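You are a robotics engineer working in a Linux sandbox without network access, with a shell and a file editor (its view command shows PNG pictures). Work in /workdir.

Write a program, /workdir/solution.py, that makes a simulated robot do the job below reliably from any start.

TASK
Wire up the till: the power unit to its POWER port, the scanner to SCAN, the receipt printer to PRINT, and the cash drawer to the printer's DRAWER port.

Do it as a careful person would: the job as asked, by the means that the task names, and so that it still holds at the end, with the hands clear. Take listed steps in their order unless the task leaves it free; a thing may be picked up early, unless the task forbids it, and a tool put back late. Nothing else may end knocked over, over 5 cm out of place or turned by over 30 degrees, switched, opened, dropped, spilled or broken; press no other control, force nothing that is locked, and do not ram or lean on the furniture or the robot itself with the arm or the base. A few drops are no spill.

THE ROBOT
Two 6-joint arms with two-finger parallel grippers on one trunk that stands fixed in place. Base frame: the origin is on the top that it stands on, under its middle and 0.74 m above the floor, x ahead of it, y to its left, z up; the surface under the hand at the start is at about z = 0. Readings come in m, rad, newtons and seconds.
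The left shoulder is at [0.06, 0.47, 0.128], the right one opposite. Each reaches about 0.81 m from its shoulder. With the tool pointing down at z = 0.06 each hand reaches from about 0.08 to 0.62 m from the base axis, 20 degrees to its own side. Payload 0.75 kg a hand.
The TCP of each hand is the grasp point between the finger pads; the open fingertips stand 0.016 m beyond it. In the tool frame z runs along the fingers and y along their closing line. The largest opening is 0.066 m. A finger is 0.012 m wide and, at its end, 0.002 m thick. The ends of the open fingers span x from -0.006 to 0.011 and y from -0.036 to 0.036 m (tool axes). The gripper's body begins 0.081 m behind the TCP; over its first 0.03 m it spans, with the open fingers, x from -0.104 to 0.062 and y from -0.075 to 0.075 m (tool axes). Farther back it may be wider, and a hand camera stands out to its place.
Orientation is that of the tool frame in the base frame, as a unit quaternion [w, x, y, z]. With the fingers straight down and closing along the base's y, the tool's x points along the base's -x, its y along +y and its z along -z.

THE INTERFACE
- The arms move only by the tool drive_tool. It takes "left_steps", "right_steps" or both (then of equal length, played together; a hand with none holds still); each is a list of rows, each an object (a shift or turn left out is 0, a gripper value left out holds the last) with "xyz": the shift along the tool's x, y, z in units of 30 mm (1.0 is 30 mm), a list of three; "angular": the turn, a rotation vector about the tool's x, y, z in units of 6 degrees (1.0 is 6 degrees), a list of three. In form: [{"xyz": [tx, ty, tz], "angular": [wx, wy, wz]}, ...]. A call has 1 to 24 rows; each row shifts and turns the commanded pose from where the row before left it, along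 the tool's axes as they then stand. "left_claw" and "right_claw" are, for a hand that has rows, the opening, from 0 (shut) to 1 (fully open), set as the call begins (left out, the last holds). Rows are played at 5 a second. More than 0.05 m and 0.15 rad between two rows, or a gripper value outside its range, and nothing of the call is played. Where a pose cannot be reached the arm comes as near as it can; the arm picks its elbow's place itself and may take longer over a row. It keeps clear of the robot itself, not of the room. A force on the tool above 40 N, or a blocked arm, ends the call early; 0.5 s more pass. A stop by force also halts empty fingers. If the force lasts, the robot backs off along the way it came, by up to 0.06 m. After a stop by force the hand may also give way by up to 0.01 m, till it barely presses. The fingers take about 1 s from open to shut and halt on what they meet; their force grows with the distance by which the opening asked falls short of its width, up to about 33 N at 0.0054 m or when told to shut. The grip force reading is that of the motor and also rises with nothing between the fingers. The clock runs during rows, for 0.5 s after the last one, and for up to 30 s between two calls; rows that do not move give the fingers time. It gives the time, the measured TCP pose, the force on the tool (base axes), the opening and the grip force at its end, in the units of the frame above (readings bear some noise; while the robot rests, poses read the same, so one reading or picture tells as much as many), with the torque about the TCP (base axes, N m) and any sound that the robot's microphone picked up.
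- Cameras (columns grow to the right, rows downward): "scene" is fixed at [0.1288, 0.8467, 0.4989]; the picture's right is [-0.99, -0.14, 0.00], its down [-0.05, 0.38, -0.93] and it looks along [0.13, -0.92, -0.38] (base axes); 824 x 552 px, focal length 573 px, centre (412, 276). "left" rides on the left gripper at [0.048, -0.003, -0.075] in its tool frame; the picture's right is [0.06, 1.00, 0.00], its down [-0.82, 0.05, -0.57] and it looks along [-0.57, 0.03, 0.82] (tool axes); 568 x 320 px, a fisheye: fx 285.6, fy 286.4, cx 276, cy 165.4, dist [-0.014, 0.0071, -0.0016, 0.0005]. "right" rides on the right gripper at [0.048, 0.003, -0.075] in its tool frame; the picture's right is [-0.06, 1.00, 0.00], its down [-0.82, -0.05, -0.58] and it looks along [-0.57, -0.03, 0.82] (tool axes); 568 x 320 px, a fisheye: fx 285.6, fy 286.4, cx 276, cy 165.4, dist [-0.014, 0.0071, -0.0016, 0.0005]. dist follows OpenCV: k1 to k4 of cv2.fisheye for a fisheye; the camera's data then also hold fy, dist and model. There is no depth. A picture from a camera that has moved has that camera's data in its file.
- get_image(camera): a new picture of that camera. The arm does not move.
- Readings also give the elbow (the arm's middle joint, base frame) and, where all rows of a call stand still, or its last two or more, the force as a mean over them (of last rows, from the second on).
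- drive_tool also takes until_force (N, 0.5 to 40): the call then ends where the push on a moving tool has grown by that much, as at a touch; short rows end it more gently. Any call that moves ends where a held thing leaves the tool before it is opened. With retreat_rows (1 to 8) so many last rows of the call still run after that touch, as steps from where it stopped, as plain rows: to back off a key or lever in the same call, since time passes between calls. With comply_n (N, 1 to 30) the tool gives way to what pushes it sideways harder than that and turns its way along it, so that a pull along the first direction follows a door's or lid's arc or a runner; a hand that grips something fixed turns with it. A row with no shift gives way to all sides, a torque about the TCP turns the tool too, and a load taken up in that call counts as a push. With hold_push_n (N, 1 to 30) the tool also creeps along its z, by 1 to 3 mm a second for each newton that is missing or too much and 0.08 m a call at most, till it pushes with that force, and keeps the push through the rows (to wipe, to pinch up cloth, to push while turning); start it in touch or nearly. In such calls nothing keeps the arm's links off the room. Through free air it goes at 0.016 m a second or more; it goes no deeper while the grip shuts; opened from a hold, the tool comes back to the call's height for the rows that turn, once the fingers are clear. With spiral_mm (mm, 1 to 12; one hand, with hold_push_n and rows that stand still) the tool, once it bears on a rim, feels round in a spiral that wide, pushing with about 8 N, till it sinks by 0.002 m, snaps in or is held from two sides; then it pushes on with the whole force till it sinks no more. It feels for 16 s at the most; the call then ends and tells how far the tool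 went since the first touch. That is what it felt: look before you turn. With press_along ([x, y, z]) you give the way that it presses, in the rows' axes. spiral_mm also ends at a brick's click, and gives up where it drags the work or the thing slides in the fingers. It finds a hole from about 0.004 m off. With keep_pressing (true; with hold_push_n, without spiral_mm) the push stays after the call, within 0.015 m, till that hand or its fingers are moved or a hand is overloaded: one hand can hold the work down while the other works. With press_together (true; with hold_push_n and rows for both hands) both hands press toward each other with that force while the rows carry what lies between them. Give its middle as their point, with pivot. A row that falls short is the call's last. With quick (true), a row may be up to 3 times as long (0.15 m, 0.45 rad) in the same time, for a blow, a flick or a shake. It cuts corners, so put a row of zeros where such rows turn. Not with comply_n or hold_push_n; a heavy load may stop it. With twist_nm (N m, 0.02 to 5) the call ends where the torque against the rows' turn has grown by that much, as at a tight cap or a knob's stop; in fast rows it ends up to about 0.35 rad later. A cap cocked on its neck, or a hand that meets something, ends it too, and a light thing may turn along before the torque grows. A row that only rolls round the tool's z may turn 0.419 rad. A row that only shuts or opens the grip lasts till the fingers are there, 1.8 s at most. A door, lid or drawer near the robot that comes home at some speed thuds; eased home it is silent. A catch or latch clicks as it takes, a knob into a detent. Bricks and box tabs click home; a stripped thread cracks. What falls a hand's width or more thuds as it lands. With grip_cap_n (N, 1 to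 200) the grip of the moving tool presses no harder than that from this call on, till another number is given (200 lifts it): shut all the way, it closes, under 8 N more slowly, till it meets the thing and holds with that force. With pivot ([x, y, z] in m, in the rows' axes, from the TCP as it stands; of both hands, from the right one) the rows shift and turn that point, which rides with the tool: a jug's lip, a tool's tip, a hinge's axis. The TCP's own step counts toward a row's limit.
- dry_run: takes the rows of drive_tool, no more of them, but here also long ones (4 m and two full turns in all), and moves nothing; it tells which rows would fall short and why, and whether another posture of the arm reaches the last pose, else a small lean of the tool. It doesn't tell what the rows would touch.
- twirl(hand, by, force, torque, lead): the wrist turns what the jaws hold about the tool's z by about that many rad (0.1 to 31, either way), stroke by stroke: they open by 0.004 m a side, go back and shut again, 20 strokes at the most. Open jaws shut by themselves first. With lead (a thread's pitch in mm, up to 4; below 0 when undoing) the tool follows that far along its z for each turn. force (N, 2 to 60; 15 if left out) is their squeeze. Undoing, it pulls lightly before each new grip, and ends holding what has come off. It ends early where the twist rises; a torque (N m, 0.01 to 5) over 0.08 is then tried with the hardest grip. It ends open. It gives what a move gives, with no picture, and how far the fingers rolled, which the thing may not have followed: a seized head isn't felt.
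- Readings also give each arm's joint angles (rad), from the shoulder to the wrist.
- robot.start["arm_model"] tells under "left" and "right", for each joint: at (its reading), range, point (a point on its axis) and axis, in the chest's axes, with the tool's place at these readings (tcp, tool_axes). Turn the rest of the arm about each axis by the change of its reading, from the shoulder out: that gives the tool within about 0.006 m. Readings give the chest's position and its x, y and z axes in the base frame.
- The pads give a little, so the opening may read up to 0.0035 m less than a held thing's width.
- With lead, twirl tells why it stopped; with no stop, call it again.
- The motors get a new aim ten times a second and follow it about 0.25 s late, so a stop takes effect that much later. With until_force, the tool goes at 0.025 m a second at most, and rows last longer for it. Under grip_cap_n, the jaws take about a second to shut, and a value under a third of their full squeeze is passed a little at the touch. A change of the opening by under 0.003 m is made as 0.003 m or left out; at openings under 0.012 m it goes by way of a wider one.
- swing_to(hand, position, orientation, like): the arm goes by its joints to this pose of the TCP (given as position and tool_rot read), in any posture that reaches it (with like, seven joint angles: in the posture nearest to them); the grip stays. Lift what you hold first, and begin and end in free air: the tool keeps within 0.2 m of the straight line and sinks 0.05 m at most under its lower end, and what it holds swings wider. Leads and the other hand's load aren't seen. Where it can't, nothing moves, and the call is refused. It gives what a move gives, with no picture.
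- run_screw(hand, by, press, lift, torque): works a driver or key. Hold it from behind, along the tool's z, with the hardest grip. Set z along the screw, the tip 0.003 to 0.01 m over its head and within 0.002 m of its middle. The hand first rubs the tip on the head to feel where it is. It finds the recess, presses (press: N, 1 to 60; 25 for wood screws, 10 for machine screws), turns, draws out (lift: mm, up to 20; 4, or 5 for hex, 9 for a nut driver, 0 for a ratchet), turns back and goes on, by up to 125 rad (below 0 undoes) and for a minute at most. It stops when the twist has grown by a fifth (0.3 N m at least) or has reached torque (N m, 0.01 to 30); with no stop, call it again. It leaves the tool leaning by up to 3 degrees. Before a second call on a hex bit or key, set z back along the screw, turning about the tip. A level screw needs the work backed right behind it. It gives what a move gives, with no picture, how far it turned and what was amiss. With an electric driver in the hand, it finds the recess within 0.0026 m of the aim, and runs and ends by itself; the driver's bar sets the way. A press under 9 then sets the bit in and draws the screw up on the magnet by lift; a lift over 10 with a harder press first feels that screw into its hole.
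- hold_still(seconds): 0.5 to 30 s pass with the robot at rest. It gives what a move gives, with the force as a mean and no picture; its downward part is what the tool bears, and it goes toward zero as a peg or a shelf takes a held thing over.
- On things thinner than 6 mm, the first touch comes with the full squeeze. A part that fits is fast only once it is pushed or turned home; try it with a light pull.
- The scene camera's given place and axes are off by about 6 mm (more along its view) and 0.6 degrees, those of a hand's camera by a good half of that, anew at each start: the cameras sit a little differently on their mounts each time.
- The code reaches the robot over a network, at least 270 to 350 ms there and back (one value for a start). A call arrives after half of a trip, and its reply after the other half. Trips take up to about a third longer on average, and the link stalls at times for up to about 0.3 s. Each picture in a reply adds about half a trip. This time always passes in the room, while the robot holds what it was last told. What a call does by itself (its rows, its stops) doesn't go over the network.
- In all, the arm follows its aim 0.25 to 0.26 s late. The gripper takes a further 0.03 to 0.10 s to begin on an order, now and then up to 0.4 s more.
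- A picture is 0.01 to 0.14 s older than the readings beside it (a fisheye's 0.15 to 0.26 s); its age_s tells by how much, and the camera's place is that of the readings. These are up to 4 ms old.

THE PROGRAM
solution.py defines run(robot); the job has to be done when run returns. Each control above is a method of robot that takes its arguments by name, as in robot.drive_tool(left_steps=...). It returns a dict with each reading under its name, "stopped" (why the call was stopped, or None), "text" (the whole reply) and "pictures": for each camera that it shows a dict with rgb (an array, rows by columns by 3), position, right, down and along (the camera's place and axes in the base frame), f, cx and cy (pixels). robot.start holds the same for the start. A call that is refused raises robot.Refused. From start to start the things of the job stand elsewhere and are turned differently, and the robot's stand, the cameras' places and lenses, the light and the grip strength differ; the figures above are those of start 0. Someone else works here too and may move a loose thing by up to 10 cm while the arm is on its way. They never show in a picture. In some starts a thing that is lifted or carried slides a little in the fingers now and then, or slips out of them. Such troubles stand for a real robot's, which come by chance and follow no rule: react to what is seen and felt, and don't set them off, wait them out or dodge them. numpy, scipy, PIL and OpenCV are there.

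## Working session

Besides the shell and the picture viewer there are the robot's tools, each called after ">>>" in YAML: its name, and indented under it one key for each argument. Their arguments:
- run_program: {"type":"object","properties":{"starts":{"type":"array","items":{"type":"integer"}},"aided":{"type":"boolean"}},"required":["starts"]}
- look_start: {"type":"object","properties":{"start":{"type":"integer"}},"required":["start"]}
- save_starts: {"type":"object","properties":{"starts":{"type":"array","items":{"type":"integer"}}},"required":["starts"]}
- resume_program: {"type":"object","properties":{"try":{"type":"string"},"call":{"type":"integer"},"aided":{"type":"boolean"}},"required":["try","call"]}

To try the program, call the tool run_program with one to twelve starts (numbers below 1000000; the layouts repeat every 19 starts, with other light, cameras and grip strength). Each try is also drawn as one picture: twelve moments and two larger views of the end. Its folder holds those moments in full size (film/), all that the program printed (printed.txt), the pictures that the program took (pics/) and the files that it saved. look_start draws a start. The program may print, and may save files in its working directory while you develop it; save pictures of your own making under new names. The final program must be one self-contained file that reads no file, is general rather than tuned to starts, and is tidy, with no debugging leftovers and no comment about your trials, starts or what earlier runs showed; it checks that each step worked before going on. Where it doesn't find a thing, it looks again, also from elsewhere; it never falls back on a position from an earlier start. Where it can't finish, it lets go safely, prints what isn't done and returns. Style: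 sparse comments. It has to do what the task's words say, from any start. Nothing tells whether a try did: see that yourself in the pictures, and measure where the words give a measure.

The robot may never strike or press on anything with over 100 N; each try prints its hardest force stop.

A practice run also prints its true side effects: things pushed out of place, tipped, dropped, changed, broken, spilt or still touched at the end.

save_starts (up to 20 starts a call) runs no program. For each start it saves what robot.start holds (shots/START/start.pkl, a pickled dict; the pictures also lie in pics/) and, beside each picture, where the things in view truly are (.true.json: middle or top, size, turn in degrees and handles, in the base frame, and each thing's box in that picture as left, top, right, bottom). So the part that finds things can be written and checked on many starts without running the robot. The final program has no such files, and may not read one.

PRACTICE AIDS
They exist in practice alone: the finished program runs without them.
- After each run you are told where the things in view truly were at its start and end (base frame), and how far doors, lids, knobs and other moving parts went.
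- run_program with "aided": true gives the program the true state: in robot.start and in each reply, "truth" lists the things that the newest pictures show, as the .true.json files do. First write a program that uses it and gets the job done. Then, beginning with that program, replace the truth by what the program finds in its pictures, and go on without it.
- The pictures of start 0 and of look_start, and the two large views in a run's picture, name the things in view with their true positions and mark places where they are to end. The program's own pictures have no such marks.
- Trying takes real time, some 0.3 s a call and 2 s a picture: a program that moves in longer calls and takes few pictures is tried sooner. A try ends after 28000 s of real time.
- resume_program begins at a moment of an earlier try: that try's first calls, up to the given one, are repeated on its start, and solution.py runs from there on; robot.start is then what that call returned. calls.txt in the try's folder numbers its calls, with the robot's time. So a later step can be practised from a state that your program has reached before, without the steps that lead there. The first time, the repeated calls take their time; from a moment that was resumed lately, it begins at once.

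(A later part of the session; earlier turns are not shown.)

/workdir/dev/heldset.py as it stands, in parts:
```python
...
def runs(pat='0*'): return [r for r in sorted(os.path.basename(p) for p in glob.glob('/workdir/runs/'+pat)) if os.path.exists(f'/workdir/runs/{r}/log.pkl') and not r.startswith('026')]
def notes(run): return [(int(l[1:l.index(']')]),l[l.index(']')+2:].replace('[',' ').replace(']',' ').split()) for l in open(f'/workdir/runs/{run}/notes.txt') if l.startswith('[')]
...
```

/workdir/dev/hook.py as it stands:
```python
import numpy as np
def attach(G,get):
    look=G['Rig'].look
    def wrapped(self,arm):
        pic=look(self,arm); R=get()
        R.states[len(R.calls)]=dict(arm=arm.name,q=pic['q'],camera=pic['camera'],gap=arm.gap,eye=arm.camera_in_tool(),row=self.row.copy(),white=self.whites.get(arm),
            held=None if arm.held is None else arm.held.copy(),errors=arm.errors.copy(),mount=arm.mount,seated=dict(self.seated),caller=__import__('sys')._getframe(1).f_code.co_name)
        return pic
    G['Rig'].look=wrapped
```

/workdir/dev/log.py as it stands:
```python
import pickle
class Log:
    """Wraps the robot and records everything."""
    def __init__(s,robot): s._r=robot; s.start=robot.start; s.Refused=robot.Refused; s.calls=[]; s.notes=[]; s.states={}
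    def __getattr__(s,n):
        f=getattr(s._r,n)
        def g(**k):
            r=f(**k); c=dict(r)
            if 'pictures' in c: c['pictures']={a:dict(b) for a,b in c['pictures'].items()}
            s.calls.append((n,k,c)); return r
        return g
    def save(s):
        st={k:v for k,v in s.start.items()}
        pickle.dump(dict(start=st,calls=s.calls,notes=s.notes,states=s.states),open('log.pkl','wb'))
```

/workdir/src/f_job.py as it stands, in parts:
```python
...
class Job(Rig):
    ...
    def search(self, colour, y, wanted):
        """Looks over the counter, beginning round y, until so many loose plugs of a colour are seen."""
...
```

```bash
cd /workdir; cat src/d_arm.py src/e_rig.py
```

```text
# ---------------------------------------------------------------- the arms
UPPER_ARM, FOREARM, HAND = np.array([0.05955, 0, 0.3]), 0.3, 0.1997
JOINT_LOW = np.array([-3.0, -1.75, 0.5, -2.95, 0.2, -2.98])
JOINT_HIGH = np.array([3.0, 1.18, 3.03, 2.95, 2.13, 2.98])
STIFFNESS = np.array([65, 250, 200, 70, 100, 50.0])
ERROR_SPREAD = np.array([15, 10, 10, 50, 20, 60, 3.5, 3.5, 3.5, 4, 4, 4]) / 1000
OPEN = 0.066

# Outline of the hand in tool axes (mm); the fingers' y is counted from their inner face.
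FINGER = np.array([(-4, 2, 16), (8, 2, 16), (-11, 8, 0), (14, 8, 0), (-17, 14, -15), (20, 14, -15),
                   (-24, 20, -28), (26, 20, -28), (0, 22, -30), (-30, 26, -42), (32, 26, -42), (0, 27, -45),
                   (-22, 28, -60), (22, 28, -60)]) / 1000
PALM = np.array([(x, y, z) for y in range(-76, 77, 19) for x, z in ((-30, -100), (30, -100), (-20, -80), (20, -80))]
                + [(x, y, -80) for y in (-76, 76) for x in (-10, 0, 10)]
                + [(x, y, z) for y in (-22, 0, 22) for x, z in ((-112, -122), (-104, -108), (-95, -95), (-62, -110))]
                + [(55, 0, -75), (63, 0, -87)] + [(x, 0, z) for x in (-10, 10) for z in (0, -12, -24)]) / 1000


class Arm:
    """Kinematics of one arm, with what has been learnt of its errors."""

    def __init__(self, name, start):
        self.name = name
        self.side = 1 if name == 'right' else -1
        self.shoulder = np.array([0.06, -0.47 * self.side, 0.128])
        self.errors = np.zeros(12)
        self.read(start)
        self.aim = self.q.copy()
        self.slack = np.zeros(6)
        self.mount = inv(self.forward(self.q)) @ camera_pose(start['pictures'][name])
        self.eye = None
        self.held = None

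    def read(self, reply):
        R = Rotation.from_quat(np.roll(reply[self.name + '_tool_rot'], -1)).as_matrix()
        self.q = self.inverse(frame(R, reply[self.name + '_position']))
        if self.q is None:
            self.q = np.delete(reply[self.name + '_joint angles'], 2)
        self.force = np.array(reply[self.name + '_ft_force'])
        self.gap = reply[self.name + '_finger_gap']

    def links(self, q):
        upper = rot(2, self.side * q[0]) @ rot(1, q[1])
        fore = upper @ rot(1, q[2])
        elbow = self.shoulder + upper @ UPPER_ARM
        wrist = elbow + FOREARM * fore[:, 2]
        R = fore @ rot(2, self.side * q[3]) @ rot(1, q[4]) @ rot(2, self.side * q[5])
        return frame(R, wrist + HAND * R[:, 2]), wrist, elbow, self.shoulder + UPPER_ARM[2] * upper[:, 2]

    def forward(self, q):
        return self.links(q)[0]

    def inverse(self, M):
        w = M[:3, 3] - HAND * M[:3, 2] - self.shoulder
        r, d, upper = np.hypot(w[0], w[1]), norm(w), norm(UPPER_ARM)
        cosine = (upper ** 2 + d ** 2 - FOREARM ** 2) / (2 * upper * d)
        if abs(cosine) > 1:
            return None
        azimuth, a = np.arctan2(w[1], w[0]), np.arctan2(r, w[2]) - np.arccos(cosine)
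        lift = a - np.arctan2(UPPER_ARM[0], UPPER_ARM[2])
        fore = np.arctan2(r - upper * np.sin(a), w[2] - upper * np.cos(a))
        W = (rot(2, azimuth) @ rot(1, fore)).T @ M[:3, :3]
        return np.array([self.side * azimuth, lift, fore - lift, self.side * np.arctan2(W[1, 2], W[0, 2]),
                         np.arccos(np.clip(W[2, 2], -1, 1)), self.side * np.arctan2(W[2, 1], -W[2, 0])])

    def tool(self, q=None):
        """Where the tool truly is, now or at other joint readings."""
        return self.forward((self.q if q is None else q) + self.errors[:6])

    def camera(self, q, errors):
        return self.forward(q + errors[:6]) @ self.mount @ from_vector(errors[6:])

    def camera_in_tool(self):
        return self.mount @ from_vector(self.errors[6:])

    def rates(self, q):
        """The tool's shift and turn in base axes for each joint."""
        back = frame(self.forward(q)[:3, :3].T)
        return jacobian(lambda v: to_vector(self.forward(v) @ back), q)[1]

    def sticking(self):
        """How far each joint's aim can run ahead before the joint follows."""
        return np.array([4, 2 + 20 * norm((self.links(self.q)[1] - self.shoulder)[:2]), 7, 2.5, 2.2, 4]) / 1000

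    def joints_for(self, M):
        """The joint readings that truly put the tool at M, or None."""
        q = self.inverse(M)
        if q is not None:
            q = q - self.errors[:6]
            if np.all(q > JOINT_LOW) and np.all(q < JOINT_HIGH):
                return q
        return None

    def line(self, start, goal, step):
        """Joint readings along a straight move of the tool, or None."""
        a, b = tool_numbers(start), tool_numbers(goal)
        count = int(max(norm(b[:3] - a[:3]) / step, norm(b[3:] - a[3:]) / (220 * step))) + 1
        path = [self.joints_for(tool_pose(*n)) for n in np.linspace(a, b, count + 1)]
        if any(q is None for q in path) or abs(np.diff(path, axis=0)).max() > 0.6:
            return None
        return path[1:]

    def swing(self, a, b):
        """Joint readings evenly between a and b, close enough to be rows."""
        poses = [self.forward(q) for q in np.linspace(a, b, 7)]
        steps = np.array([to_vector(inv(A) @ B) for A, B in zip(poses, poses[1:])])
        count = int(6 * max(norm(steps[:, :3], axis=1).max() / 0.035, norm(steps[:, 3:], axis=1).max() / 0.13)) + 1
        return list(np.linspace(a, b, count + 1)[1:])

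    def rows(self, start, path):
        poses = [self.forward(q) for q in [start] + list(path)]
        steps = [to_vector(inv(A) @ B) for A, B in zip(poses, poses[1:])]
        return [{'xyz': list(v[:3] / 0.03), 'angular': list(v[3:] / np.radians(6))} for v in steps]

    def shape(self, q, gap):
        """Balls that cover the arm: centres and radii. The hand's outline comes first."""
        M, wrist, elbow, top = self.links(q + self.errors[:6])
        finger = FINGER + [0, gap / 2, 0]
        hand = apply(M, np.vstack([finger, finger * [1, -1, 1], PALM]))
        fore = np.vstack([apply(M, [(0, 0, -0.125), (0, 0, -0.165)]), np.linspace(wrist, elbow, 7)])
        across = 0.045 * rot(2, self.side * q[0])[:, 1]
        beam = [top + across, top - across, elbow + across, elbow - across]
        return np.vstack([hand, fore, beam]), np.r_[np.zeros(len(hand)), np.full(len(fore), 0.037), np.full(4, 0.013)]


# ---------------------------------------------------------------- moving and looking
# What stands on the counter, in the row frame (mm): x from, x to, y from, y to, height.
FURNITURE = np.array([
    (0, 130, 270, 350, 82), (0, 100, 153, 237, 80), (14, 90, 163, 227, 168),
    (0, 250, -110, 110, 78), (95, 250, -135, 135, 335),
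    (0, 180, -275, -145, 96), (15, 160, -267, -153, 118), (0, 300, -498, -312, 92),
    (65, 400, 345, 700, 330), (-400, 400, 505, 800, 90), (-900, 900, -900, -670, 2000)]) / 1000
MAST = np.array([(0, 0, 0), (-0.27, 0, 0.5)])
PARKED = {'left': (0.23, 0.42, 0.24, -20), 'right': (0.30, -0.45, 0.22, 0)}
# Views of the faces for learning an arm's errors: row x and y, height, yaw, tilt, lean.
SURVEY = {
    'left': [(-0.10, -0.06, 0.08, -25, 25, 10), (-0.10, 0, 0.08, 25, 40, 0), (-0.12, 0, 0.10, 65, 25, 0),
             (-0.09, 0.195, 0.08, 15, 35, -15), (-0.07, 0.29, 0.08, 0, 22, 0), (-0.12, 0.15, 0.10, -65, 25, 0)],
    'right': [(-0.10, -0.03, 0.08, 25, 40, 0), (-0.12, -0.2, 0.10, 65, 25, 0), (-0.08, -0.177, 0.07, 0, 35, 15),
              (-0.06, -0.34, 0.07, 0, 35, 0), (-0.10, -0.243, 0.08, -20, 25, -15), (-0.12, -0.2, 0.10, -65, 25, 0)]}


class Trouble(Exception):
    """A step did not work."""


class Rig:
    """Both arms in front of the devices: safe moves, pictures, and calibration."""

    def __init__(self, robot):
        self.robot = robot
        self.left, self.right = self.arms = Arm('left', robot.start), Arm('right', robot.start)
        self.row = shift(0.28, 0.075, PORT_HEIGHT)
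        self.views = []
        self.whites = {}
        self.seated = {}
        self.snapped = False

    def other(self, arm):
        return self.left if arm is self.right else self.right

    def port(self, name):
        return self.row @ shift(y=PORTS[name][0] / 1000)

    def clearance(self, arm, q, gap):
        """The arm's distance from the furniture, the hand's height, and its distance from the robot's body."""
        centres, radii = arm.shape(q, gap)
        x, y, _ = apply(inv(self.row), centres).T[:, :, None]
        plugs = [(-0.042, 0, PORTS[port][0] / 1000 - 0.009, PORTS[port][0] / 1000 + 0.009, 0.04) for port in self.seated]
        x0, x1, y0, y1, top = np.vstack([FURNITURE, *plugs]).T
        out = np.stack([np.maximum(x0 - x, x - x1), np.maximum(y0 - y, y - y1), centres[:, 2:] - top])
        room = (norm(np.maximum(out, 0), axis=0) + np.minimum(out.max(0), 0)).min(1) - radii
        hand = centres[radii == 0]
        base = norm(hand - np.minimum(arm.shoulder, hand * [0, 0, 1] + [9, 9, 0]), axis=1).min() - 0.085
        mast = norm(centres - np.outer(np.clip(centres @ MAST[1] / (MAST[1] @ MAST[1]), 0, 1), MAST[1]), axis=1) - radii
        return np.array([room.min(), hand[:, 2].min(), min(base, mast.min() - 0.03)])

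    def is_clear(self, arm, path, gap, room, floor):
        return path is not None and all(np.all(self.clearance(arm, q, gap) > (room, floor, 0)) for q in path)

    def accepts(self, arm, path):
        """Whether the robot itself would take this path; it is asked only near its own body."""
        if min(self.clearance(arm, q, OPEN)[2] for q in path) > 0.06:
            return True
        path = arm.swing(arm.aim, path[0]) + list(path)
        path = [path[round(i)] for i in np.linspace(len(path) - 1, 0, min(len(path), 24))[::-1]]
        try:
            return 'fall short' not in self.robot.dry_run(**{arm.name + '_steps': arm.rows(arm.aim, path)})['text']
        except self.robot.Refused:
            return False

    def play(self, arm, aims, gap=None, rest=1):
        """Sends the arm through these joint aims."""
        aims = [q for a, b in zip([arm.aim] + aims, aims) for q in arm.swing(a, b)] + [(aims or [arm.aim])[-1]] * rest
        for i in range(0, len(aims), 24):
            order = {arm.name + '_steps': arm.rows(arm.aim, aims[i:i + 24])}
            if gap is not None:
                order[arm.name + '_claw'] = gap / OPEN
            try:
                reply = self.robot.drive_tool(**order)
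            except self.robot.Refused as refusal:
                raise Trouble(f'a move was refused: {refusal}')
            self.snapped |= 'snap' in reply['text']
            band = arm.sticking()
            for q in aims[i:i + 24]:
                arm.slack, arm.aim = np.clip(arm.slack + q - arm.aim, -band, band), q
            for each in self.arms:
                each.read(reply)
            if reply['stopped'] or 'out of reach' in reply['text']:
                for each in self.arms if reply['stopped'] else [arm]:
                    each.aim, each.slack = each.q.copy(), np.zeros(6)
                raise Trouble(reply['stopped'] or 'a pose was out of reach')

    def glide(self, arm, goal, step=0.008):
        """A short straight move that allows for the joints' sticking."""
        path = arm.line(arm.tool(), goal, step)
        if path is None:
            raise Trouble('a pose was out of reach')
        change = path[-1] - arm.q
        loosen = (arm.sticking() * np.sign(change) - arm.slack) * np.clip(abs(change) / 0.012, 0, 1)
        self.play(arm, [arm.aim + loosen + q - arm.q for q in path])

    def creep(self, arm, step, run_up=0.0):
        """Shifts the aim slowly; a run-up from behind first takes up the joints' sticking."""
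        M = arm.forward(arm.aim)
        if run_up:
            poses = [shift(*step) @ shift(-run_up * part) @ M for part in (1, 1, 0.72, 0.5, 0.32, 0.18, 0.09, 0.04, 0)]
        else:
            poses = [shift(*step * part) @ M for part in (0.45, 0.75, 0.92, 1)]
        aims = [arm.inverse(P) for P in poses]
        if any(q is None for q in aims):
            raise Trouble('a pose was out of reach')
        self.play(arm, aims, rest=0)

    def route(self, arm, goal, gap=OPEN):
        """The legs of a free move to the tool pose `goal`, or None."""
        def escapes(q):
            found = [(0, [q])]
            for x, z in ((0, 0.05), (-0.05, 0.05), (0, 0.12), (-0.07, 0.12), (0, 0.2)):
                via = arm.joints_for(shift(x, 0, z) @ arm.tool(q))
                if via is not None and abs(via - q).max() < 1.5:
                    found.append((np.hypot(x, z), [q, via]))
            return found

        end = arm.joints_for(goal)
        if end is None or not self.is_clear(arm, [end], gap, 0.004, 0.005):
            return None
        least = np.minimum(self.clearance(arm, arm.aim, gap), self.clearance(arm, end, gap)) - 0.002
        least = np.minimum(least, (0.018, 0.05, 0.01))
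        hub = arm.joints_for(tool_pose(0.24, -0.14 * arm.side, 0.16, 30 * arm.side, 10))
        choices = [(a + b + c, up + middle + down[::-1]) for a, up in escapes(arm.aim) for b, down in escapes(end)
                   for c, middle in ((0, []), (0.3, [hub]))]
        asked = 0
        for _, stops in sorted(choices, key=lambda choice: choice[0]):
            legs = [arm.swing(a, b) for a, b in zip(stops, stops[1:])]
            if all(np.all(self.clearance(arm, q, gap) > least) for leg in legs for q in leg):
                if self.accepts(arm, sum(legs, [])):
                    return legs
                asked += 1
                if asked == 3:
                    break
        return None

    def travel(self, arm, goal, gap=OPEN):
        """Parks the other arm and makes a free move if there is a way."""
        self.park(self.other(arm))
        legs = self.route(arm, goal, gap)
        if legs is None:
            return False
        if arm.gap > gap + 0.002:
            self.play(arm, [], gap, rest=3)
        for leg in legs:
            self.play(arm, leg, gap if leg is legs[-1] else None, rest=leg is legs[-1])
        if arm.gap < gap - 0.002:
            self.play(arm, [], gap, rest=3)
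        return True

    def park(self, arm):
        goal = tool_pose(*PARKED[arm.name])
        if norm(arm.tool()[:3, 3] - goal[:3, 3]) > 0.04:
            for leg in self.route(arm, goal) or []:
                self.play(arm, leg, rest=0)

    def look(self, arm):
        pic = dict(self.robot.get_image(camera=arm.name)['pictures'][arm.name])
        q = arm.inverse(camera_pose(pic) @ inv(arm.mount))
        pic['q'] = arm.q if q is None else q
        pic['camera'] = arm.camera(pic['q'], arm.errors)
        pic['gray'] = pic['rgb'][..., :2].astype('f4').mean(-1)
        pic['free'] = 1 - finger_mask(pic, arm.camera_in_tool(), arm.gap)
        uv, seen = from_above(pic, np.arange(0.05, self.row[0, 3] - 0.01, 0.005), np.arange(-0.45, 0.45, 0.005), 0)
        counter = sample(pic['rgb'], uv)[seen].astype('f4')
        if len(counter) > 200:
            self.whites[arm] = np.median(counter[counter.sum(1) >= np.median(counter.sum(1))], 0)
        white = self.whites.get(arm, np.percentile(pic['rgb'], 85, axis=(0, 1)))
        pic['balanced'] = blur(pic['rgb'] * (170 / white).astype('f4'), 0.6)
        return pic

    def learn(self, arm=None, pic=None, fit=None):
        """Adds a view of the faces, and fits the row's place and the arms' errors to all views."""
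        if fit:
            spread = 2 * inv(fit[1] + np.diag(np.repeat([0.02, 0.06], 3) ** -2.0))
            spread += np.diag(np.repeat([0.0007, 0.003], 3) ** 2)
            self.views.append((arm, pic['q'], fit[0], np.linalg.cholesky(inv(spread)).T))

        def unpack(v):
            return frame(rot(2, v[3]), v[:3]), {self.left: v[4:16], self.right: v[16:]}

        def misses(v):
            row, errors = unpack(v)
            out = [weight @ to_vector(inv(row @ seen) @ a.camera(q, errors[a])) for a, q, seen, weight in self.views]
            out += [(errors[a][6:9] - a.eye) / 0.0007 for a in self.arms if a.eye is not None]
            out.append((v - np.r_[0.35, 0.05, PORT_HEIGHT, np.zeros(25)]) / np.r_[1, 1, 0.0005, 0.005, ERROR_SPREAD, ERROR_SPREAD])
            return np.concatenate(out)

        v, n = np.r_[self.row[:3, 3], np.radians(heading(self.row)), self.left.errors, self.right.errors], 6 * len(self.views)
        for turn in range(6):
            r, J = jacobian(misses, v)
            w = np.ones(len(r))
            if turn > 1:
                w[:n] = np.repeat((1 + (r[:n].reshape(-1, 6) ** 2).sum(1) / 25) ** -0.5, 6)
            v = v - np.linalg.lstsq(J * w[:, None], r * w, rcond=None)[0]
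        note('learn', (r[:n].reshape(-1, 6) ** 2).sum(1).round(), v[:4] * 1000)
        self.row, errors = unpack(v)
        for each in self.arms:
            each.errors = errors[each]

    def find_eye(self, arm, pics):
        """Measures where the camera sits against the open fingers, which stay dark in all pictures."""
        brightest = np.sort([pic['balanced'].mean(-1) for pic in pics], 0)[-2 if len(pics) > 5 else -1]
        points, tangents = [], []
        for side in (1, -1):
            corners = finger_outline(side, OPEN)
            for k, span in enumerate(((0.62, 0.97, 14), (0.15, 0.85, 8), (0.04, 0.3, 14))):
                points += list(corners[k] + np.outer(np.linspace(*span), corners[k + 1] - corners[k]))
                tangents += [side * (corners[k + 1] - corners[k])] * span[2]
        points, tangents = np.array(points), np.array(tangents)
        M, _, share = fit_outline(dict(pics[0], balanced=np.dstack([brightest] * 3)), inv(arm.mount),
                                  (0.004, 0.004, 0.004, 0.002, 0.002, 0.002),
                                  lambda pic, M: (points, *with_normals(pic, M, points, tangents)), 'black', (24, 12, 6, 3, 2))
        if share > 0.7:
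            arm.eye = to_vector(inv(arm.mount) @ inv(M))[:3]
            self.learn()

    def calibrate(self, arm):
        """Finds the till with this arm's camera, then learns the arm's errors from several views."""
        for y, z, yaw in ((0.08, 0.14, 5), (0.02, 0.12, 0), (0.13, 0.12, 0), (0.05, 0.17, 15), (-0.05, 0.13, 10)):
            if self.travel(arm, tool_pose(0.2, y - 0.04 * arm.side, z, yaw * arm.side, 25)):
                pic = self.look(arm)
                fit = search_till(pic, pic['camera'])
                if fit and fit[2] >= 18:
                    break
        else:
            raise Trouble('the till was not found')
        self.learn(arm, pic, fit)
        pics = [pic]
        for x, y, z, *angles in SURVEY[arm.name]:
            if self.travel(arm, tool_pose(self.row[0, 3] + x, self.row[1, 3] + y, z, *angles)):
                pics.append(self.look(arm))
                fit = locate_camera(pics[-1], inv(self.row) @ pics[-1]['camera'], 20, (0.02, 0.06))
                if fit and fit[2] >= 14:
                    self.learn(arm, pics[-1], fit)
        self.find_eye(arm, pics)
```

```bash
cd /workdir; sed -n 262,345p src/f_job.py
```

```text
            raise Trouble('the plug has slipped')
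        eye = arm.camera_in_tool()
        guess = inv(eye) @ arm.held
        M, count, _ = fit_outline(pic, guess, (0.001, 0.001, 0.001, 0.01, 0.02, 0.004), plug_outline, colour, (6, 4, 2, 2))
        fits = [fit_outline(pic, guess @ slide, (0.003, 0.001, 0.002, 0.03, 0.08, 0.01), plug_outline, colour, (10, 6, 3, 2, 2))
                for slide in SLIDES]
        slid = max(fits, key=lambda fit: fit[1] - 1000 * norm((fit[0] - guess)[:3, 3]))
        note('held', False, arm.gap, 'wide', to_vector(inv(guess) @ slid[0]) * 1000, *slid[1:], 'near', to_vector(inv(guess) @ M) * 1000, count, 0)
        if slid[1] >= count + 9:
            M, count, _ = slid
            note('slid', to_vector(inv(guess) @ M) * 1000, count)
        if count >= 15:
            arm.held = eye @ M
        return count

    def check_hold(self, arm, colour):
        """Makes sure that the fingers hold the plug and no other lead with it."""
        pic = self.look(arm)
        count = self.refit_held(arm, colour, pic)
        between = silhouette(pic, pic['camera'] @ inv(arm.camera_in_tool()) @ arm.held, BOX * (0.8, 0.8, 0.8)) & pic['free']
        foreign = np.max([lead_cover(pic, c) for c in TIP if c != colour], 0)[between > 0].sum() / (between.sum() + 1)
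        note('hold', count, foreign, arm.gap)
        if count < 17 or foreign > 0.06 or arm.gap > 0.0162 + 0.0002 * len(self.tried):
            raise Trouble('the fingers do not hold the plug alone and squarely')

    def carry(self, arm, goal):
        """Brings the held plug to the pose `goal`."""
        legs = self.carry_legs(arm, arm.tool(arm.aim), goal @ inv(arm.held))
        if legs is None:
            raise Trouble('no way to carry the plug')
        for leg in legs:
            self.play(arm, leg, rest=0)
            if arm.gap < 0.003:
                raise Trouble('the plug has slipped out')

    def let_go(self, arm):
        """Sets down what the hand holds, opens it and draws it back."""
        if arm.held is not None and arm.gap > 0.003:
            tip = apply(arm.tool() @ arm.held, (0.03, 0, 0))
            if tip[0] > self.row[0, 3] - 0.015:
                self.glide(arm, shift(self.row[0, 3] - 0.02 - tip[0]) @ arm.tool())
            lowest = min(apply(arm.tool() @ arm.held, HULL)[:, 2].min(), self.clearance(arm, arm.q, arm.gap)[1])
            self.glide(arm, shift(z=0.002 - lowest) @ arm.tool())
        self.release(arm)

    def release(self, arm):
        arm.held = None
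        self.pictures = []
        self.play(arm, [], 0.027, rest=3)
        for away in (arm.tool() @ shift(z=-0.045), shift(z=0.04) @ arm.tool(), shift(-0.02, 0, 0.02) @ arm.tool()):
            path = arm.line(arm.tool(), away, 0.012)
            if self.is_clear(arm, path, 0.027, min(0.003, self.clearance(arm, arm.q, 0.027)[0] - 0.001), -1):
                return self.play(arm, path)

    def tip_pose(self, arm, colour, port):
        """Sees where the held plug's tip is, in the port's frame."""
        pic = self.look(arm)
        self.refit_held(arm, colour, pic)
        camera = inv(self.row) @ pic['camera']
        fit = locate_camera(pic, camera, 6, (0.002, 0.005))
        if fit:
            note('face', to_vector(inv(camera) @ fit[0]) * 1000, fit[2])
            camera = fit[0]
        return inv(self.port(port)) @ self.row @ camera @ inv(arm.camera_in_tool()) @ arm.held @ shift(BODY[0] / 2 + TIP[colour])

    def tracker(self, arm, colour, port):
        """Looks at the held plug and returns a function that gives its tip's pose from the joint readings."""
        in_tool = inv(arm.tool()) @ self.port(port) @ self.tip_pose(arm, colour, port)
        return lambda: inv(self.port(port)) @ arm.tool() @ in_tool

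    def align(self, arm, colour, port, offset):
        """Brings the tip just before the hole and returns its tracker."""
        for depth in (-0.012, -0.005):
            tip = self.tracker(arm, colour, port)
            note('tip', to_vector(tip()) * 1000)
            move = self.port(port) @ shift(depth, *offset) @ inv(self.port(port) @ tip())
            self.glide(arm, move @ arm.tool(), step=0.003)
        tip = self.tracker(arm, colour, port)
        for attempt in range(6):
            note('tip', to_vector(tip()) * 1000)
            miss = np.r_[-0.001, offset] - tip()[:3, 3]
            if miss[0] < 0.002 and norm(miss[1:]) < 0.0007 + 0.0001 * attempt:
                break
            self.creep(arm, miss * (1, 0.7, 0.7), 0.02 * (miss[0] < 1.5 * norm(miss[1:])))
```

```bash
cd /workdir; cat src/a_geom.py src/b_face.py; cat dev/build.sh dev/final.py dev/nt.sh
```

```text
"""Wires up the till with two arms, guided by the hand cameras. Lengths in m unless marked."""
import functools
import itertools

import cv2
import numpy as np
from numpy.linalg import inv, norm
from scipy.spatial.transform import Rotation

# ---------------------------------------------------------------- geometry


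def rot(axis, angle):
    c, s = np.cos(angle), np.sin(angle)
    i, j = (axis + 1) % 3, (axis + 2) % 3
    R = np.eye(3)
    R[i, i], R[i, j], R[j, i], R[j, j] = c, -s, s, c
    return R


def frame(R=np.eye(3), p=(0, 0, 0)):
    M = np.eye(4)
    M[:3, :3], M[:3, 3] = R, p
    return M


def shift(x=0.0, y=0.0, z=0.0):
    return frame(p=(x, y, z))


def apply(M, points):
    return np.asarray(points, float) @ M[:3, :3].T + M[:3, 3]


def from_vector(v):
    return frame(cv2.Rodrigues(np.array(v[3:6], float))[0], v[:3])


def to_vector(M):
    return np.r_[M[:3, 3], Rotation.from_matrix(M[:3, :3]).as_rotvec()]


def tool_pose(x, y, z, yaw=0.0, tilt=0.0, lean=0.0):
    """Fingers down, then tilted towards the heading `yaw` and leant about it (degrees)."""
    R = rot(2, np.radians(yaw)) @ rot(0, np.radians(lean)) @ rot(1, -np.radians(tilt))
    return frame(R @ np.diag([-1.0, 1, -1]), (x, y, z))


def tool_numbers(M):
    yaw, lean, tilt = Rotation.from_matrix(M[:3, :3] @ np.diag([-1.0, 1, -1])).as_euler('ZXY', degrees=True)
    return np.r_[M[:3, 3], yaw, -tilt, lean]


def heading(M):
    return np.degrees(np.arctan2(M[1, 0], M[0, 0]))


def wrap(degrees):
    return (degrees + 180) % 360 - 180


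def jacobian(f, v, step=1e-6):
    r = f(v)
    return r, np.stack([(f(v + step * e) - r) / step for e in np.eye(len(v))], -1)


# ---------------------------------------------------------------- pictures


def camera_pose(pic):
    u, _, v = np.linalg.svd(np.array([pic['right'], pic['down'], pic['along']]).T)
    return frame(u @ v, pic['position'])


def project(pic, X):
    r = np.hypot(X[..., 0], X[..., 1]) + 1e-12
    t = np.arctan2(r, X[..., 2])
    k, t2 = pic['dist'], t * t
    s = t * (1 + t2 * (k[0] + t2 * (k[1] + t2 * (k[2] + t2 * k[3])))) / r
    return np.stack([pic['cx'] + pic['f'] * s * X[..., 0], pic['cy'] + pic['fy'] * s * X[..., 1]], -1)


def sample(image, uv, how=cv2.INTER_LINEAR):
    uv = uv.astype('f4')
    return cv2.remap(image, uv[..., 0], uv[..., 1], how)


def blur(image, sigma):
    return cv2.GaussianBlur(image, (0, 0), sigma)


# ---------------------------------------------------------------- the devices' faces
# Row frame: origin at the SCAN port, x into the devices, y to the left, z up.


def arc(x, y, a, b, start, end):
    t = np.radians(np.linspace(start, end, 13))
    return list(zip(x + a * np.cos(t), y + b * np.sin(t)))


CAP = 688
GLYPHS = {
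    ' ': (278, []),
    'A': (722, [[(75, 0), (345, CAP), (377, CAP), (647, 0)], [(190, 230), (532, 230)]]),
    'C': (722, [arc(378, 344, 265, 296, 32, 328)]),
    'D': (722, [[(140, 55), (140, 633)] + arc(340, 344, 268, 289, 90, -90) + [(140, 55)]]),
    'E': (667, [[(560, 633), (140, 633), (140, 55), (570, 55)], [(140, 350), (525, 350)]]),
    'H': (722, [[(140, 0), (140, CAP)], [(583, 0), (583, CAP)], [(140, 355), (583, 355)]]),
    'I': (278, [[(139, 0), (139, CAP)]]),
    'K': (722, [[(140, 0), (140, CAP)], [(590, CAP), (200, 300)], [(340, 390), (630, 0)]]),
    'L': (611, [[(140, CAP), (140, 55), (520, 55)]]),
    'N': (722, [[(130, 0), (130, CAP), (170, CAP), (555, 0), (590, 0), (590, CAP)]]),
    'O': (778, [arc(389, 344, 275, 296, 0, 180) + arc(389, 344, 275, 296, 180, 360)]),
    'P': (667, [[(140, 0), (140, 633)] + arc(380, 465, 180, 168, 90, -90) + [(140, 297)]]),
    'R': (722, [[(140, 0), (140, 633)] + arc(410, 475, 185, 158, 90, -90) + [(140, 317)], [(400, 317), (610, 0)]]),
    'S': (667, [arc(333, 500, 205, 143, 15, 250) + arc(333, 195, 222, 150, 70, -165)]),
    'T': (611, [[(305, 0), (305, 633)], [(70, 633), (540, 633)]]),
    'U': (722, [[(132, CAP)] + arc(361, 270, 229, 222, 180, 360) + [(590, CAP)]]),
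    'W': (944, [[(70, CAP), (255, 0), (472, CAP), (690, 0), (874, CAP)]]),
}

# In mm: place along the row, hole (height 0: round), dark housing, labels (text, y, z, width).
PORTS = {
    'OUT': (310, (6.5, 0), True, [('OUT', 0, 16, 25), ('POWER UNIT', 0, 32, 66)]),
    'SCANNER': (195, (13.5, 6), False, [('DATA', 0, 16, 32.6), ('SCANNER', 0, 32, 60.3)]),
    'POWER': (70, (6.5, 0), True, [('POWER', 0, 16, 41.8)]),
    'SCAN': (0, (13.5, 6), True, [('SCAN', 0, 16, 33.1), ('TILL', 0, 36.3, 32.8)]),
    'PRINT': (-70, (13.5, 6), True, [('PRINT', 0, 16, 41.6)]),
    'PRINTER': (-177, (13.5, 6), False, [('DATA', 0, 16, 32.6), ('RECEIPT PRINTER', -33, 48, 106.9)]),
    'DRAWER': (-243, (13, 9.5), False, [('DRAWER', 0, 16, 49.4)]),
    'LOCK': (-375, (13, 9.5), True, [('LOCK', 0, 16, 33.3), ('CASH DRAWER', -30, 36, 88.4)]),
}
PORT_HEIGHT = 0.032
PLATE = (28.2, 20)
LEFT, RIGHT, TOP, BOTTOM, GRAIN = 55, -90, 60, -20, 0.5


@functools.lru_cache(None)
def drawing(port):
    """The expected look of the face round a port, and its cells (y, z, half width, half height)."""
    _, (width, height), dark, labels = PORTS[port]
    s = 4 / GRAIN
    image, cells = np.zeros((int((TOP - BOTTOM) * s), int((LEFT - RIGHT) * s)), 'u1'), []

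    def pixel(y, z):
        return np.round(16 * (np.stack([LEFT - np.asarray(y), TOP - np.asarray(z)], -1) * s - 0.5)).astype('i4')

    def box(w, h, value):
        y, z = np.array([[1, 1, -1, -1], [1, -1, -1, 1]]) * [[w / 2 - 0.5 / s], [h / 2 - 0.5 / s]]
        cv2.fillConvexPoly(image, pixel(y, z), value, 8, 4)

    for text, y, z, w in labels:
        unit = w / sum(GLYPHS[c][0] for c in text)
        h, y, ink = CAP * unit, y + w / 2, np.zeros_like(image)
        for advance, strokes in map(GLYPHS.get, text):
            for stroke in map(np.array, strokes):
                line = pixel(y - stroke[:, 0] * unit, z + stroke[:, 1] * unit - h / 2)
                cv2.polylines(ink, [line], False, 255, round(122 * unit * s), 8, 4)
            if strokes:
                cells.append((y - advance * unit / 2, z, max(advance * unit / 2 + 1, 4), h / 2 + 1.5))
            y -= advance * unit
        band = slice(round((TOP - z - h / 2) * s), round((TOP - z + h / 2) * s))
        image[band] |= ink[band]
    if dark:
        box(*PLATE, 255)
        cells += [(a * PLATE[0] / 2, b * (PLATE[1] / 2 - 1), 4.5, 4.5) for a in (1, -1) for b in (1, -1)]
        cells.append((0, PLATE[1] / 2, 6, 3.5))
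    if height:
        box(width, height, 0 if dark else 255)
    else:
        cv2.circle(image, pixel(0, 0), int(16 * (width / 2 * s - 0.5)), 0 if dark else 255, -1, 8, 4)
    cells.append((0, 0, width / 2 + 3, (height or width) / 2 + 3))
    image = cv2.resize(image.astype('f4') / 255, None, fx=0.25, fy=0.25, interpolation=cv2.INTER_AREA)
    return (image if dark else 1 - image), cells


def head_on(pic, camera, x, ys, zs):
    """The picture as seen head-on in the upright plane at x, dithered so that no part is blank."""
    Y, Z = np.meshgrid(ys, zs)
    uv = project(pic, apply(inv(camera), np.stack([np.full_like(Y, x), Y, Z], -1)))
    dither = np.random.default_rng(0).uniform(-0.5, 0.5, Y.shape).astype('f4')
    return sample(pic['gray'], uv, cv2.INTER_CUBIC) + dither


def correlate(image, pattern):
    return np.clip(np.nan_to_num(cv2.matchTemplate(image, pattern, cv2.TM_CCOEFF_NORMED)), -1, 1)


def match_cells(pic, camera, port, pad):
    """Finds a port's letters and corners within `pad` mm: (point, ray, weight matrix) for each."""
    origin = np.array([0, PORTS[port][0], 0]) / 1000
    seen = apply(inv(camera), origin)
    distance = norm(seen)
    if seen[2] < 0.41 * distance or distance > 0.42:
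        return []
    pattern, cells = drawing(port)
    pixel = 1000 * distance / pic['f']
    pattern = blur(pattern, 0.9 * pixel / GRAIN / np.sqrt(max(-camera[0, 3] / distance, 0.3)))
    n, k = int(pad / GRAIN), int(2 / GRAIN)
    ys = LEFT - GRAIN * (np.arange(-n, pattern.shape[1] + n) + 0.5)
    zs = TOP - GRAIN * (np.arange(-n, pattern.shape[0] + n) + 0.5)
    image = head_on(pic, camera, 0, origin[1] + ys / 1000, zs / 1000)
    maps = []
    for y, z, a, b in cells:
        c0, c1, r0, r1 = (int(v / GRAIN) for v in (LEFT - y - a, LEFT - y + a, TOP - z - b, TOP - z + b))
        maps.append(correlate(image[r0:r1 + 2 * n, c0:c1 + 2 * n], pattern[r0:r1, c0:c1]))
    votes = blur((np.clip(2 * np.array(maps) - 1, 0, 1) ** 2).sum(0), 1.0)
    if votes.max() < (1.6 if pad > 5 else 0.8):
        return []
    r0, c0 = np.maximum(np.array(np.unravel_index(votes.argmax(), votes.shape)) - k, 0)
    found = []
    for (y, z, _, _), scores in zip(cells, maps):
        w = scores[r0:r0 + 2 * k + 1, c0:c0 + 2 * k + 1]
        i, j = np.unravel_index(w.argmax(), w.shape)
        if w[i, j] < 0.78 or not (0 < i < w.shape[0] - 1 and 0 < j < w.shape[1] - 1):
            continue
        w = w[i - 1:i + 2, j - 1:j + 2]
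        cross = (w[2, 0] + w[0, 2] - w[2, 2] - w[0, 0]) / 4
        curve = np.array([[2 * w[1, 1] - w[1, 2] - w[1, 0], cross], [cross, 2 * w[1, 1] - w[2, 1] - w[0, 1]]])
        if np.linalg.eigvalsh(curve)[0] < 1e-3:
            continue
        off = np.clip(inv(curve) @ [w[1, 2] - w[1, 0], w[2, 1] - w[0, 1]] / 2, -1, 1) + [c0 + j - n, r0 + i - n]
        point = origin + np.array([0, y, z]) / 1000
        ray = apply(inv(camera), point - np.r_[0, off] * GRAIN / 1000)
        spread = 0.02 * GRAIN ** 2 * (1.01 - w[1, 1]) * inv(curve) + (0.06 ** 2 + (0.12 * pixel) ** 2) * np.eye(2)
        found.append((point, ray, 1000 * np.linalg.cholesky(inv(spread)).T))
    return found


def locate_camera(pic, guess, pad, sigma):
    """The camera's pose in the row frame: (pose, information from the picture, good cells) or None."""
    prior, v = np.repeat(sigma, 3) ** -2.0, np.zeros(6)
    for pad, slack in ((pad, 4), (4, 1), (2.5, 1)):
        found = [m for port in PORTS for m in match_cells(pic, guess @ from_vector(v), port, pad)]
        if len(found) < 4:
            return None
        points, rays, weights = map(np.array, zip(*found))

        def misses(v):
            camera = guess @ from_vector(v)
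            d = rays @ camera[:3, :3].T
            hits = camera[:3, 3] - d * camera[0, 3] / d[:, :1]
            return np.einsum('nij,nj->ni', weights, (hits - points)[:, 1:]) / slack

        for _ in range(12):
            r, J = jacobian(misses, v)
            size = norm(r, axis=1)
            w = 1 / (1 + (size / max(2.0, 1.2 * np.median(size))) ** 2)
            information = np.einsum('n,nia,nib->ab', w, J, J)
            v = v - np.linalg.solve(information + np.diag(prior), np.einsum('n,nia,ni->a', w, J, r) + prior * v)
    return guess @ from_vector(v), information, int(np.sum(size < 3))


def search_till(pic, camera):
    """Like locate_camera, but knowing only the camera's rough pose in the base frame."""
    def sharpen(image):
        return blur(image, 0.9) - blur(image, 2.5)

    parts = []
    for port in ('POWER', 'SCAN', 'PRINT'):
        pattern = sharpen(cv2.resize(drawing(port)[0], None, fx=GRAIN, fy=GRAIN, interpolation=cv2.INTER_AREA))
        for z, a, b in [(round(z), round(w / 2 + 3), 7) for _, _, z, w in PORTS[port][3]] + [(0, 17, 12)]:
            parts.append((pattern[TOP - z - b:TOP - z + b, LEFT - a:LEFT + a], 100 + PORTS[port][0] + a, z + b))
    (x, y, z), depth = camera[:3, 3], 0.25
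    flat = head_on(pic, camera, x + depth, y + 0.3 - np.arange(600) / 1000, z + 0.1 - np.arange(600) / 1000)
    guesses = []
    for scale in np.exp(np.arange(*np.log([(0.25 - x) / depth, (0.47 - x) / depth]), 0.05)):
        for roll in np.radians((-6, -3, 0, 3, 6)):
            A = scale * rot(2, -roll)[:2, :2]
            image = sharpen(cv2.warpAffine(flat, np.c_[A, [300, 120 - 1000 * z] - A @ [300, 100]], (600, 150)))
            votes = np.zeros((200, 800), 'f4')
            for pattern, c, r in parts:
                m = np.maximum(correlate(image, pattern) - 0.45, 0) ** 2
                votes[r:r + m.shape[0], c:c + m.shape[1]] += cv2.dilate(m, np.ones((5, 7)))
            r, c = np.unravel_index(votes.argmax(), votes.shape)
            place = (-scale * depth, (c - 400) / 1000, z - 0.12 + r / 1000)
            guesses.append((votes[r, c], frame(rot(0, -roll) @ camera[:3, :3], place)))
    guesses.sort(key=lambda g: -g[0])
    fits = [locate_camera(pic, guess, 8, (0.03, 0.07)) for _, guess in guesses[:4]]
    return max(filter(None, fits), key=lambda fit: fit[2], default=None)


cd /workdir; cat src/?_*.py > dev/job.py
python3 - <<Q
s=open('/workdir/dev/job.py').read(); compile(s,'job','exec')
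open('/workdir/solution.py','w').write('LIMIT=${1:-4}\nSOURCE='+repr(s)+'\n'+open('/workdir/dev/stub.py').read())
Q
"""Builds the self-contained program from src, without the notes."""
import ast,glob,sys
src=''.join(open(f).read() for f in sorted(glob.glob('/workdir/src/?_*.py')))
lines=src.split('\n'); drop=set()
for n in ast.walk(ast.parse(src)):
    if isinstance(n,ast.Expr) and isinstance(n.value,ast.Call) and getattr(n.value.func,'id','')=='note':
        a=n.value.args
        if a and getattr(a[0],'value','')=='TROUBLE':
            lines[n.lineno-1]=' '*n.col_offset+"print(f'Setback: {trouble}')"
        else: drop|=set(range(n.lineno-1,n.end_lineno))
out='\n'.join(l for i,l in enumerate(lines) if i not in drop).rstrip('\n')+'\n'
compile(out,'solution','exec'); assert 'note(' not in out
open(sys.argv[1] if len(sys.argv)>1 else '/workdir/solution.py','w').write(out)
print(len(out.split('\n')),'lines; longest',max(map(len,out.split('\n'))))
# nt.sh RUN from to [exclude pattern]
awk -v a=$2 -v b=$3 '{n=substr($1,2)+0; if(n>=a&&n<=b)print}' /workdir/runs/$1/notes.txt | grep -v "learn\|calib\|${4:-face\|held}" | sed 's/  */ /g' | cut -c1-${5:-170}
```

```bash
cd /workdir; ls runs; grep -h " home " runs/028*/notes.txt | sed 's/  */ /g' | awk '{print}' | python3 -c "
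import sys,re
import numpy as np
R=[]
for l in sys.stdin:
    m=re.search(r'\[(.*?)\]\s+(\d+)\s+([\d.]+)',l.split('home')[1])
    v=[float(x) for x in m.group(1).split()]
    R.append(v+[int(m.group(2)),float(m.group(3))])
R=np.array(R); ok=R[R[:,7]>0.45]
print(len(R),len(ok)); print(np.percentile(ok,[0,2,10,50,90,98,100],axis=0).round(2))
"; cat dev/heldset.py; cat dev/stub.py
```

```text
024_start54
024_start55
024_start56
024_start57
024_start58
024_start59
024_start60
024_start61
024_start62
024_start63
024_start64
026_start58
027_start65
027_start66
027_start67
027_start68
027_start69
027_start70
027_start71
027_start72
027_start79
028_start73
028_start74
028_start75
028_start76
028_start77
028_start78
028_start80
028_start81
028_start82
028_start83
028_start98
from data import *
def runs(pat='0*'): return [r for r in sorted(os.path.basename(p) for p in glob.glob('/workdir/runs/'+pat)) if os.path.exists(f'/workdir/runs/{r}/log.pkl') and not r.startswith('026')]
def notes(run): return [(int(l[1:l.index(']')]),l[l.index(']')+2:].replace('[',' ').replace(']',' ').split()) for l in open(f'/workdir/runs/{run}/notes.txt') if l.startswith('[')]
def held(run):
    L=states(run); N=notes(run)
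    for i,s in L['states'].items():
        if s['held'] is None: continue
        g=[n for k,n in N if k<i and n[0]=='grasp'][-1]
        yield dict(run=run,call=i,pic=picture(L,i)[0],s=s,colour=g[1],port=g[2],first=any(k==i and n[0]=='hold' for k,n in N))
import sys,time,traceback; sys.path.insert(0,'/workdir/dev')
from log import Log
import numpy as np
np.set_printoptions(suppress=True,precision=1,linewidth=200,legacy='1.25')
R=None; N=[0]
class Abort(BaseException): pass
def note(*a):
    s=f'[{len(R.calls)}] '+' '.join(('%.4g'%x if isinstance(x,float) else str(x)) for x in a); R.notes.append(s)
    if a[0]=='TROUBLE':
        print(s[:90]); N[0]+=1
        if N[0]>=LIMIT: raise Abort()
_G={'note':note}
exec(compile(SOURCE,'job','exec'),_G)
import hook; hook.attach(_G,lambda:R)
def run(robot):
    global R; R=Log(robot); t=time.process_time(); t0=time.time(); N[0]=0
    try: _G['run'](R)
    except Abort: print('aborted')
    finally:
        R.save(); open('notes.txt','w').write('\n'.join(R.notes)+'\n'); print('cpu',round(time.process_time()-t),'real',round(time.time()-t0))Traceback (most recent call last):
  File "<string>", line 7, in <module>
    v=[float(x) for x in m.group(1).split()]
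                         ^^^^^^^
AttributeError: 'NoneType' object has no attribute 'group'
```

```bash
cd /workdir/dev; python3 -c "
from heldset import *
R=[]
for r in runs('02[78]*'):
    for k,n in notes(r):
        if n[0]=='home': R.append([float(x) for x in n[2:]])
R=np.array(R); ok=R[R[:,7]>0.45]
np.set_printoptions(suppress=True)
print(len(R),len(ok)); print(np.percentile(ok,[0,1,2,10,50,90,98,99,100],axis=0).round(2))
print(ok[ok[:,0]<-1.3].round(1))
"; cat hook.py; cat ed.py
```

```text
306 291
[[ -5.9  -1.5  -0.7  -5.3  -1.8 -32.3  41.    0.6]
 [ -1.2  -0.8  -0.7  -3.2   1.  -19.1  43.    0.6]
 [ -1.1  -0.6  -0.6  -2.7   1.5 -16.   43.8   0.7]
 [ -0.5  -0.3  -0.5  -0.5   6.2  -7.2  48.    0.7]
 [ -0.1   0.   -0.3   0.2  14.2  -0.2  67.    1. ]
 [  0.1   0.2  -0.2   1.   21.3   9.9  68.    1. ]
 [  0.2   0.4  -0.1   1.7  25.   23.9  69.    1. ]
 [  0.2   0.4  -0.1   1.8  26.8  40.1  69.    1. ]
 [  0.3   0.9  -0.1   2.2  27.9  65.   69.    1. ]]
[[-1.5 -0.4 -0.2  0.2  2.1 14.5 43.   0.6]
 [-1.5  0.  -0.3  1.2 10.9 -5.7 67.   1. ]
 [-5.9  0.3 -0.5 -0.3  9.  -8.7 47.   0.7]]
import numpy as np
def attach(G,get):
    look=G['Rig'].look
    def wrapped(self,arm):
        pic=look(self,arm); R=get()
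        R.states[len(R.calls)]=dict(arm=arm.name,q=pic['q'],camera=pic['camera'],gap=arm.gap,eye=arm.camera_in_tool(),row=self.row.copy(),white=self.whites.get(arm),
            held=None if arm.held is None else arm.held.copy(),errors=arm.errors.copy(),mount=arm.mount,seated=dict(self.seated),caller=__import__('sys')._getframe(1).f_code.co_name)
        return pic
    G['Rig'].look=wrapped
class Ed:
    def __init__(s,f): s.f='/workdir/src/'+f; s.s=open(s.f).read()
    def __enter__(s): return s
    def __exit__(s,t,*a):
        if t is None: open(s.f,'w').write(s.s)
    def rep(s,a,b):
        assert a in s.s,a
        s.s=s.s.replace(a,b,1)
    def between(s,a,b,new):
        i=s.s.index(a); j=s.s.index(b,i); s.s=s.s[:i]+new+s.s[j:]
```

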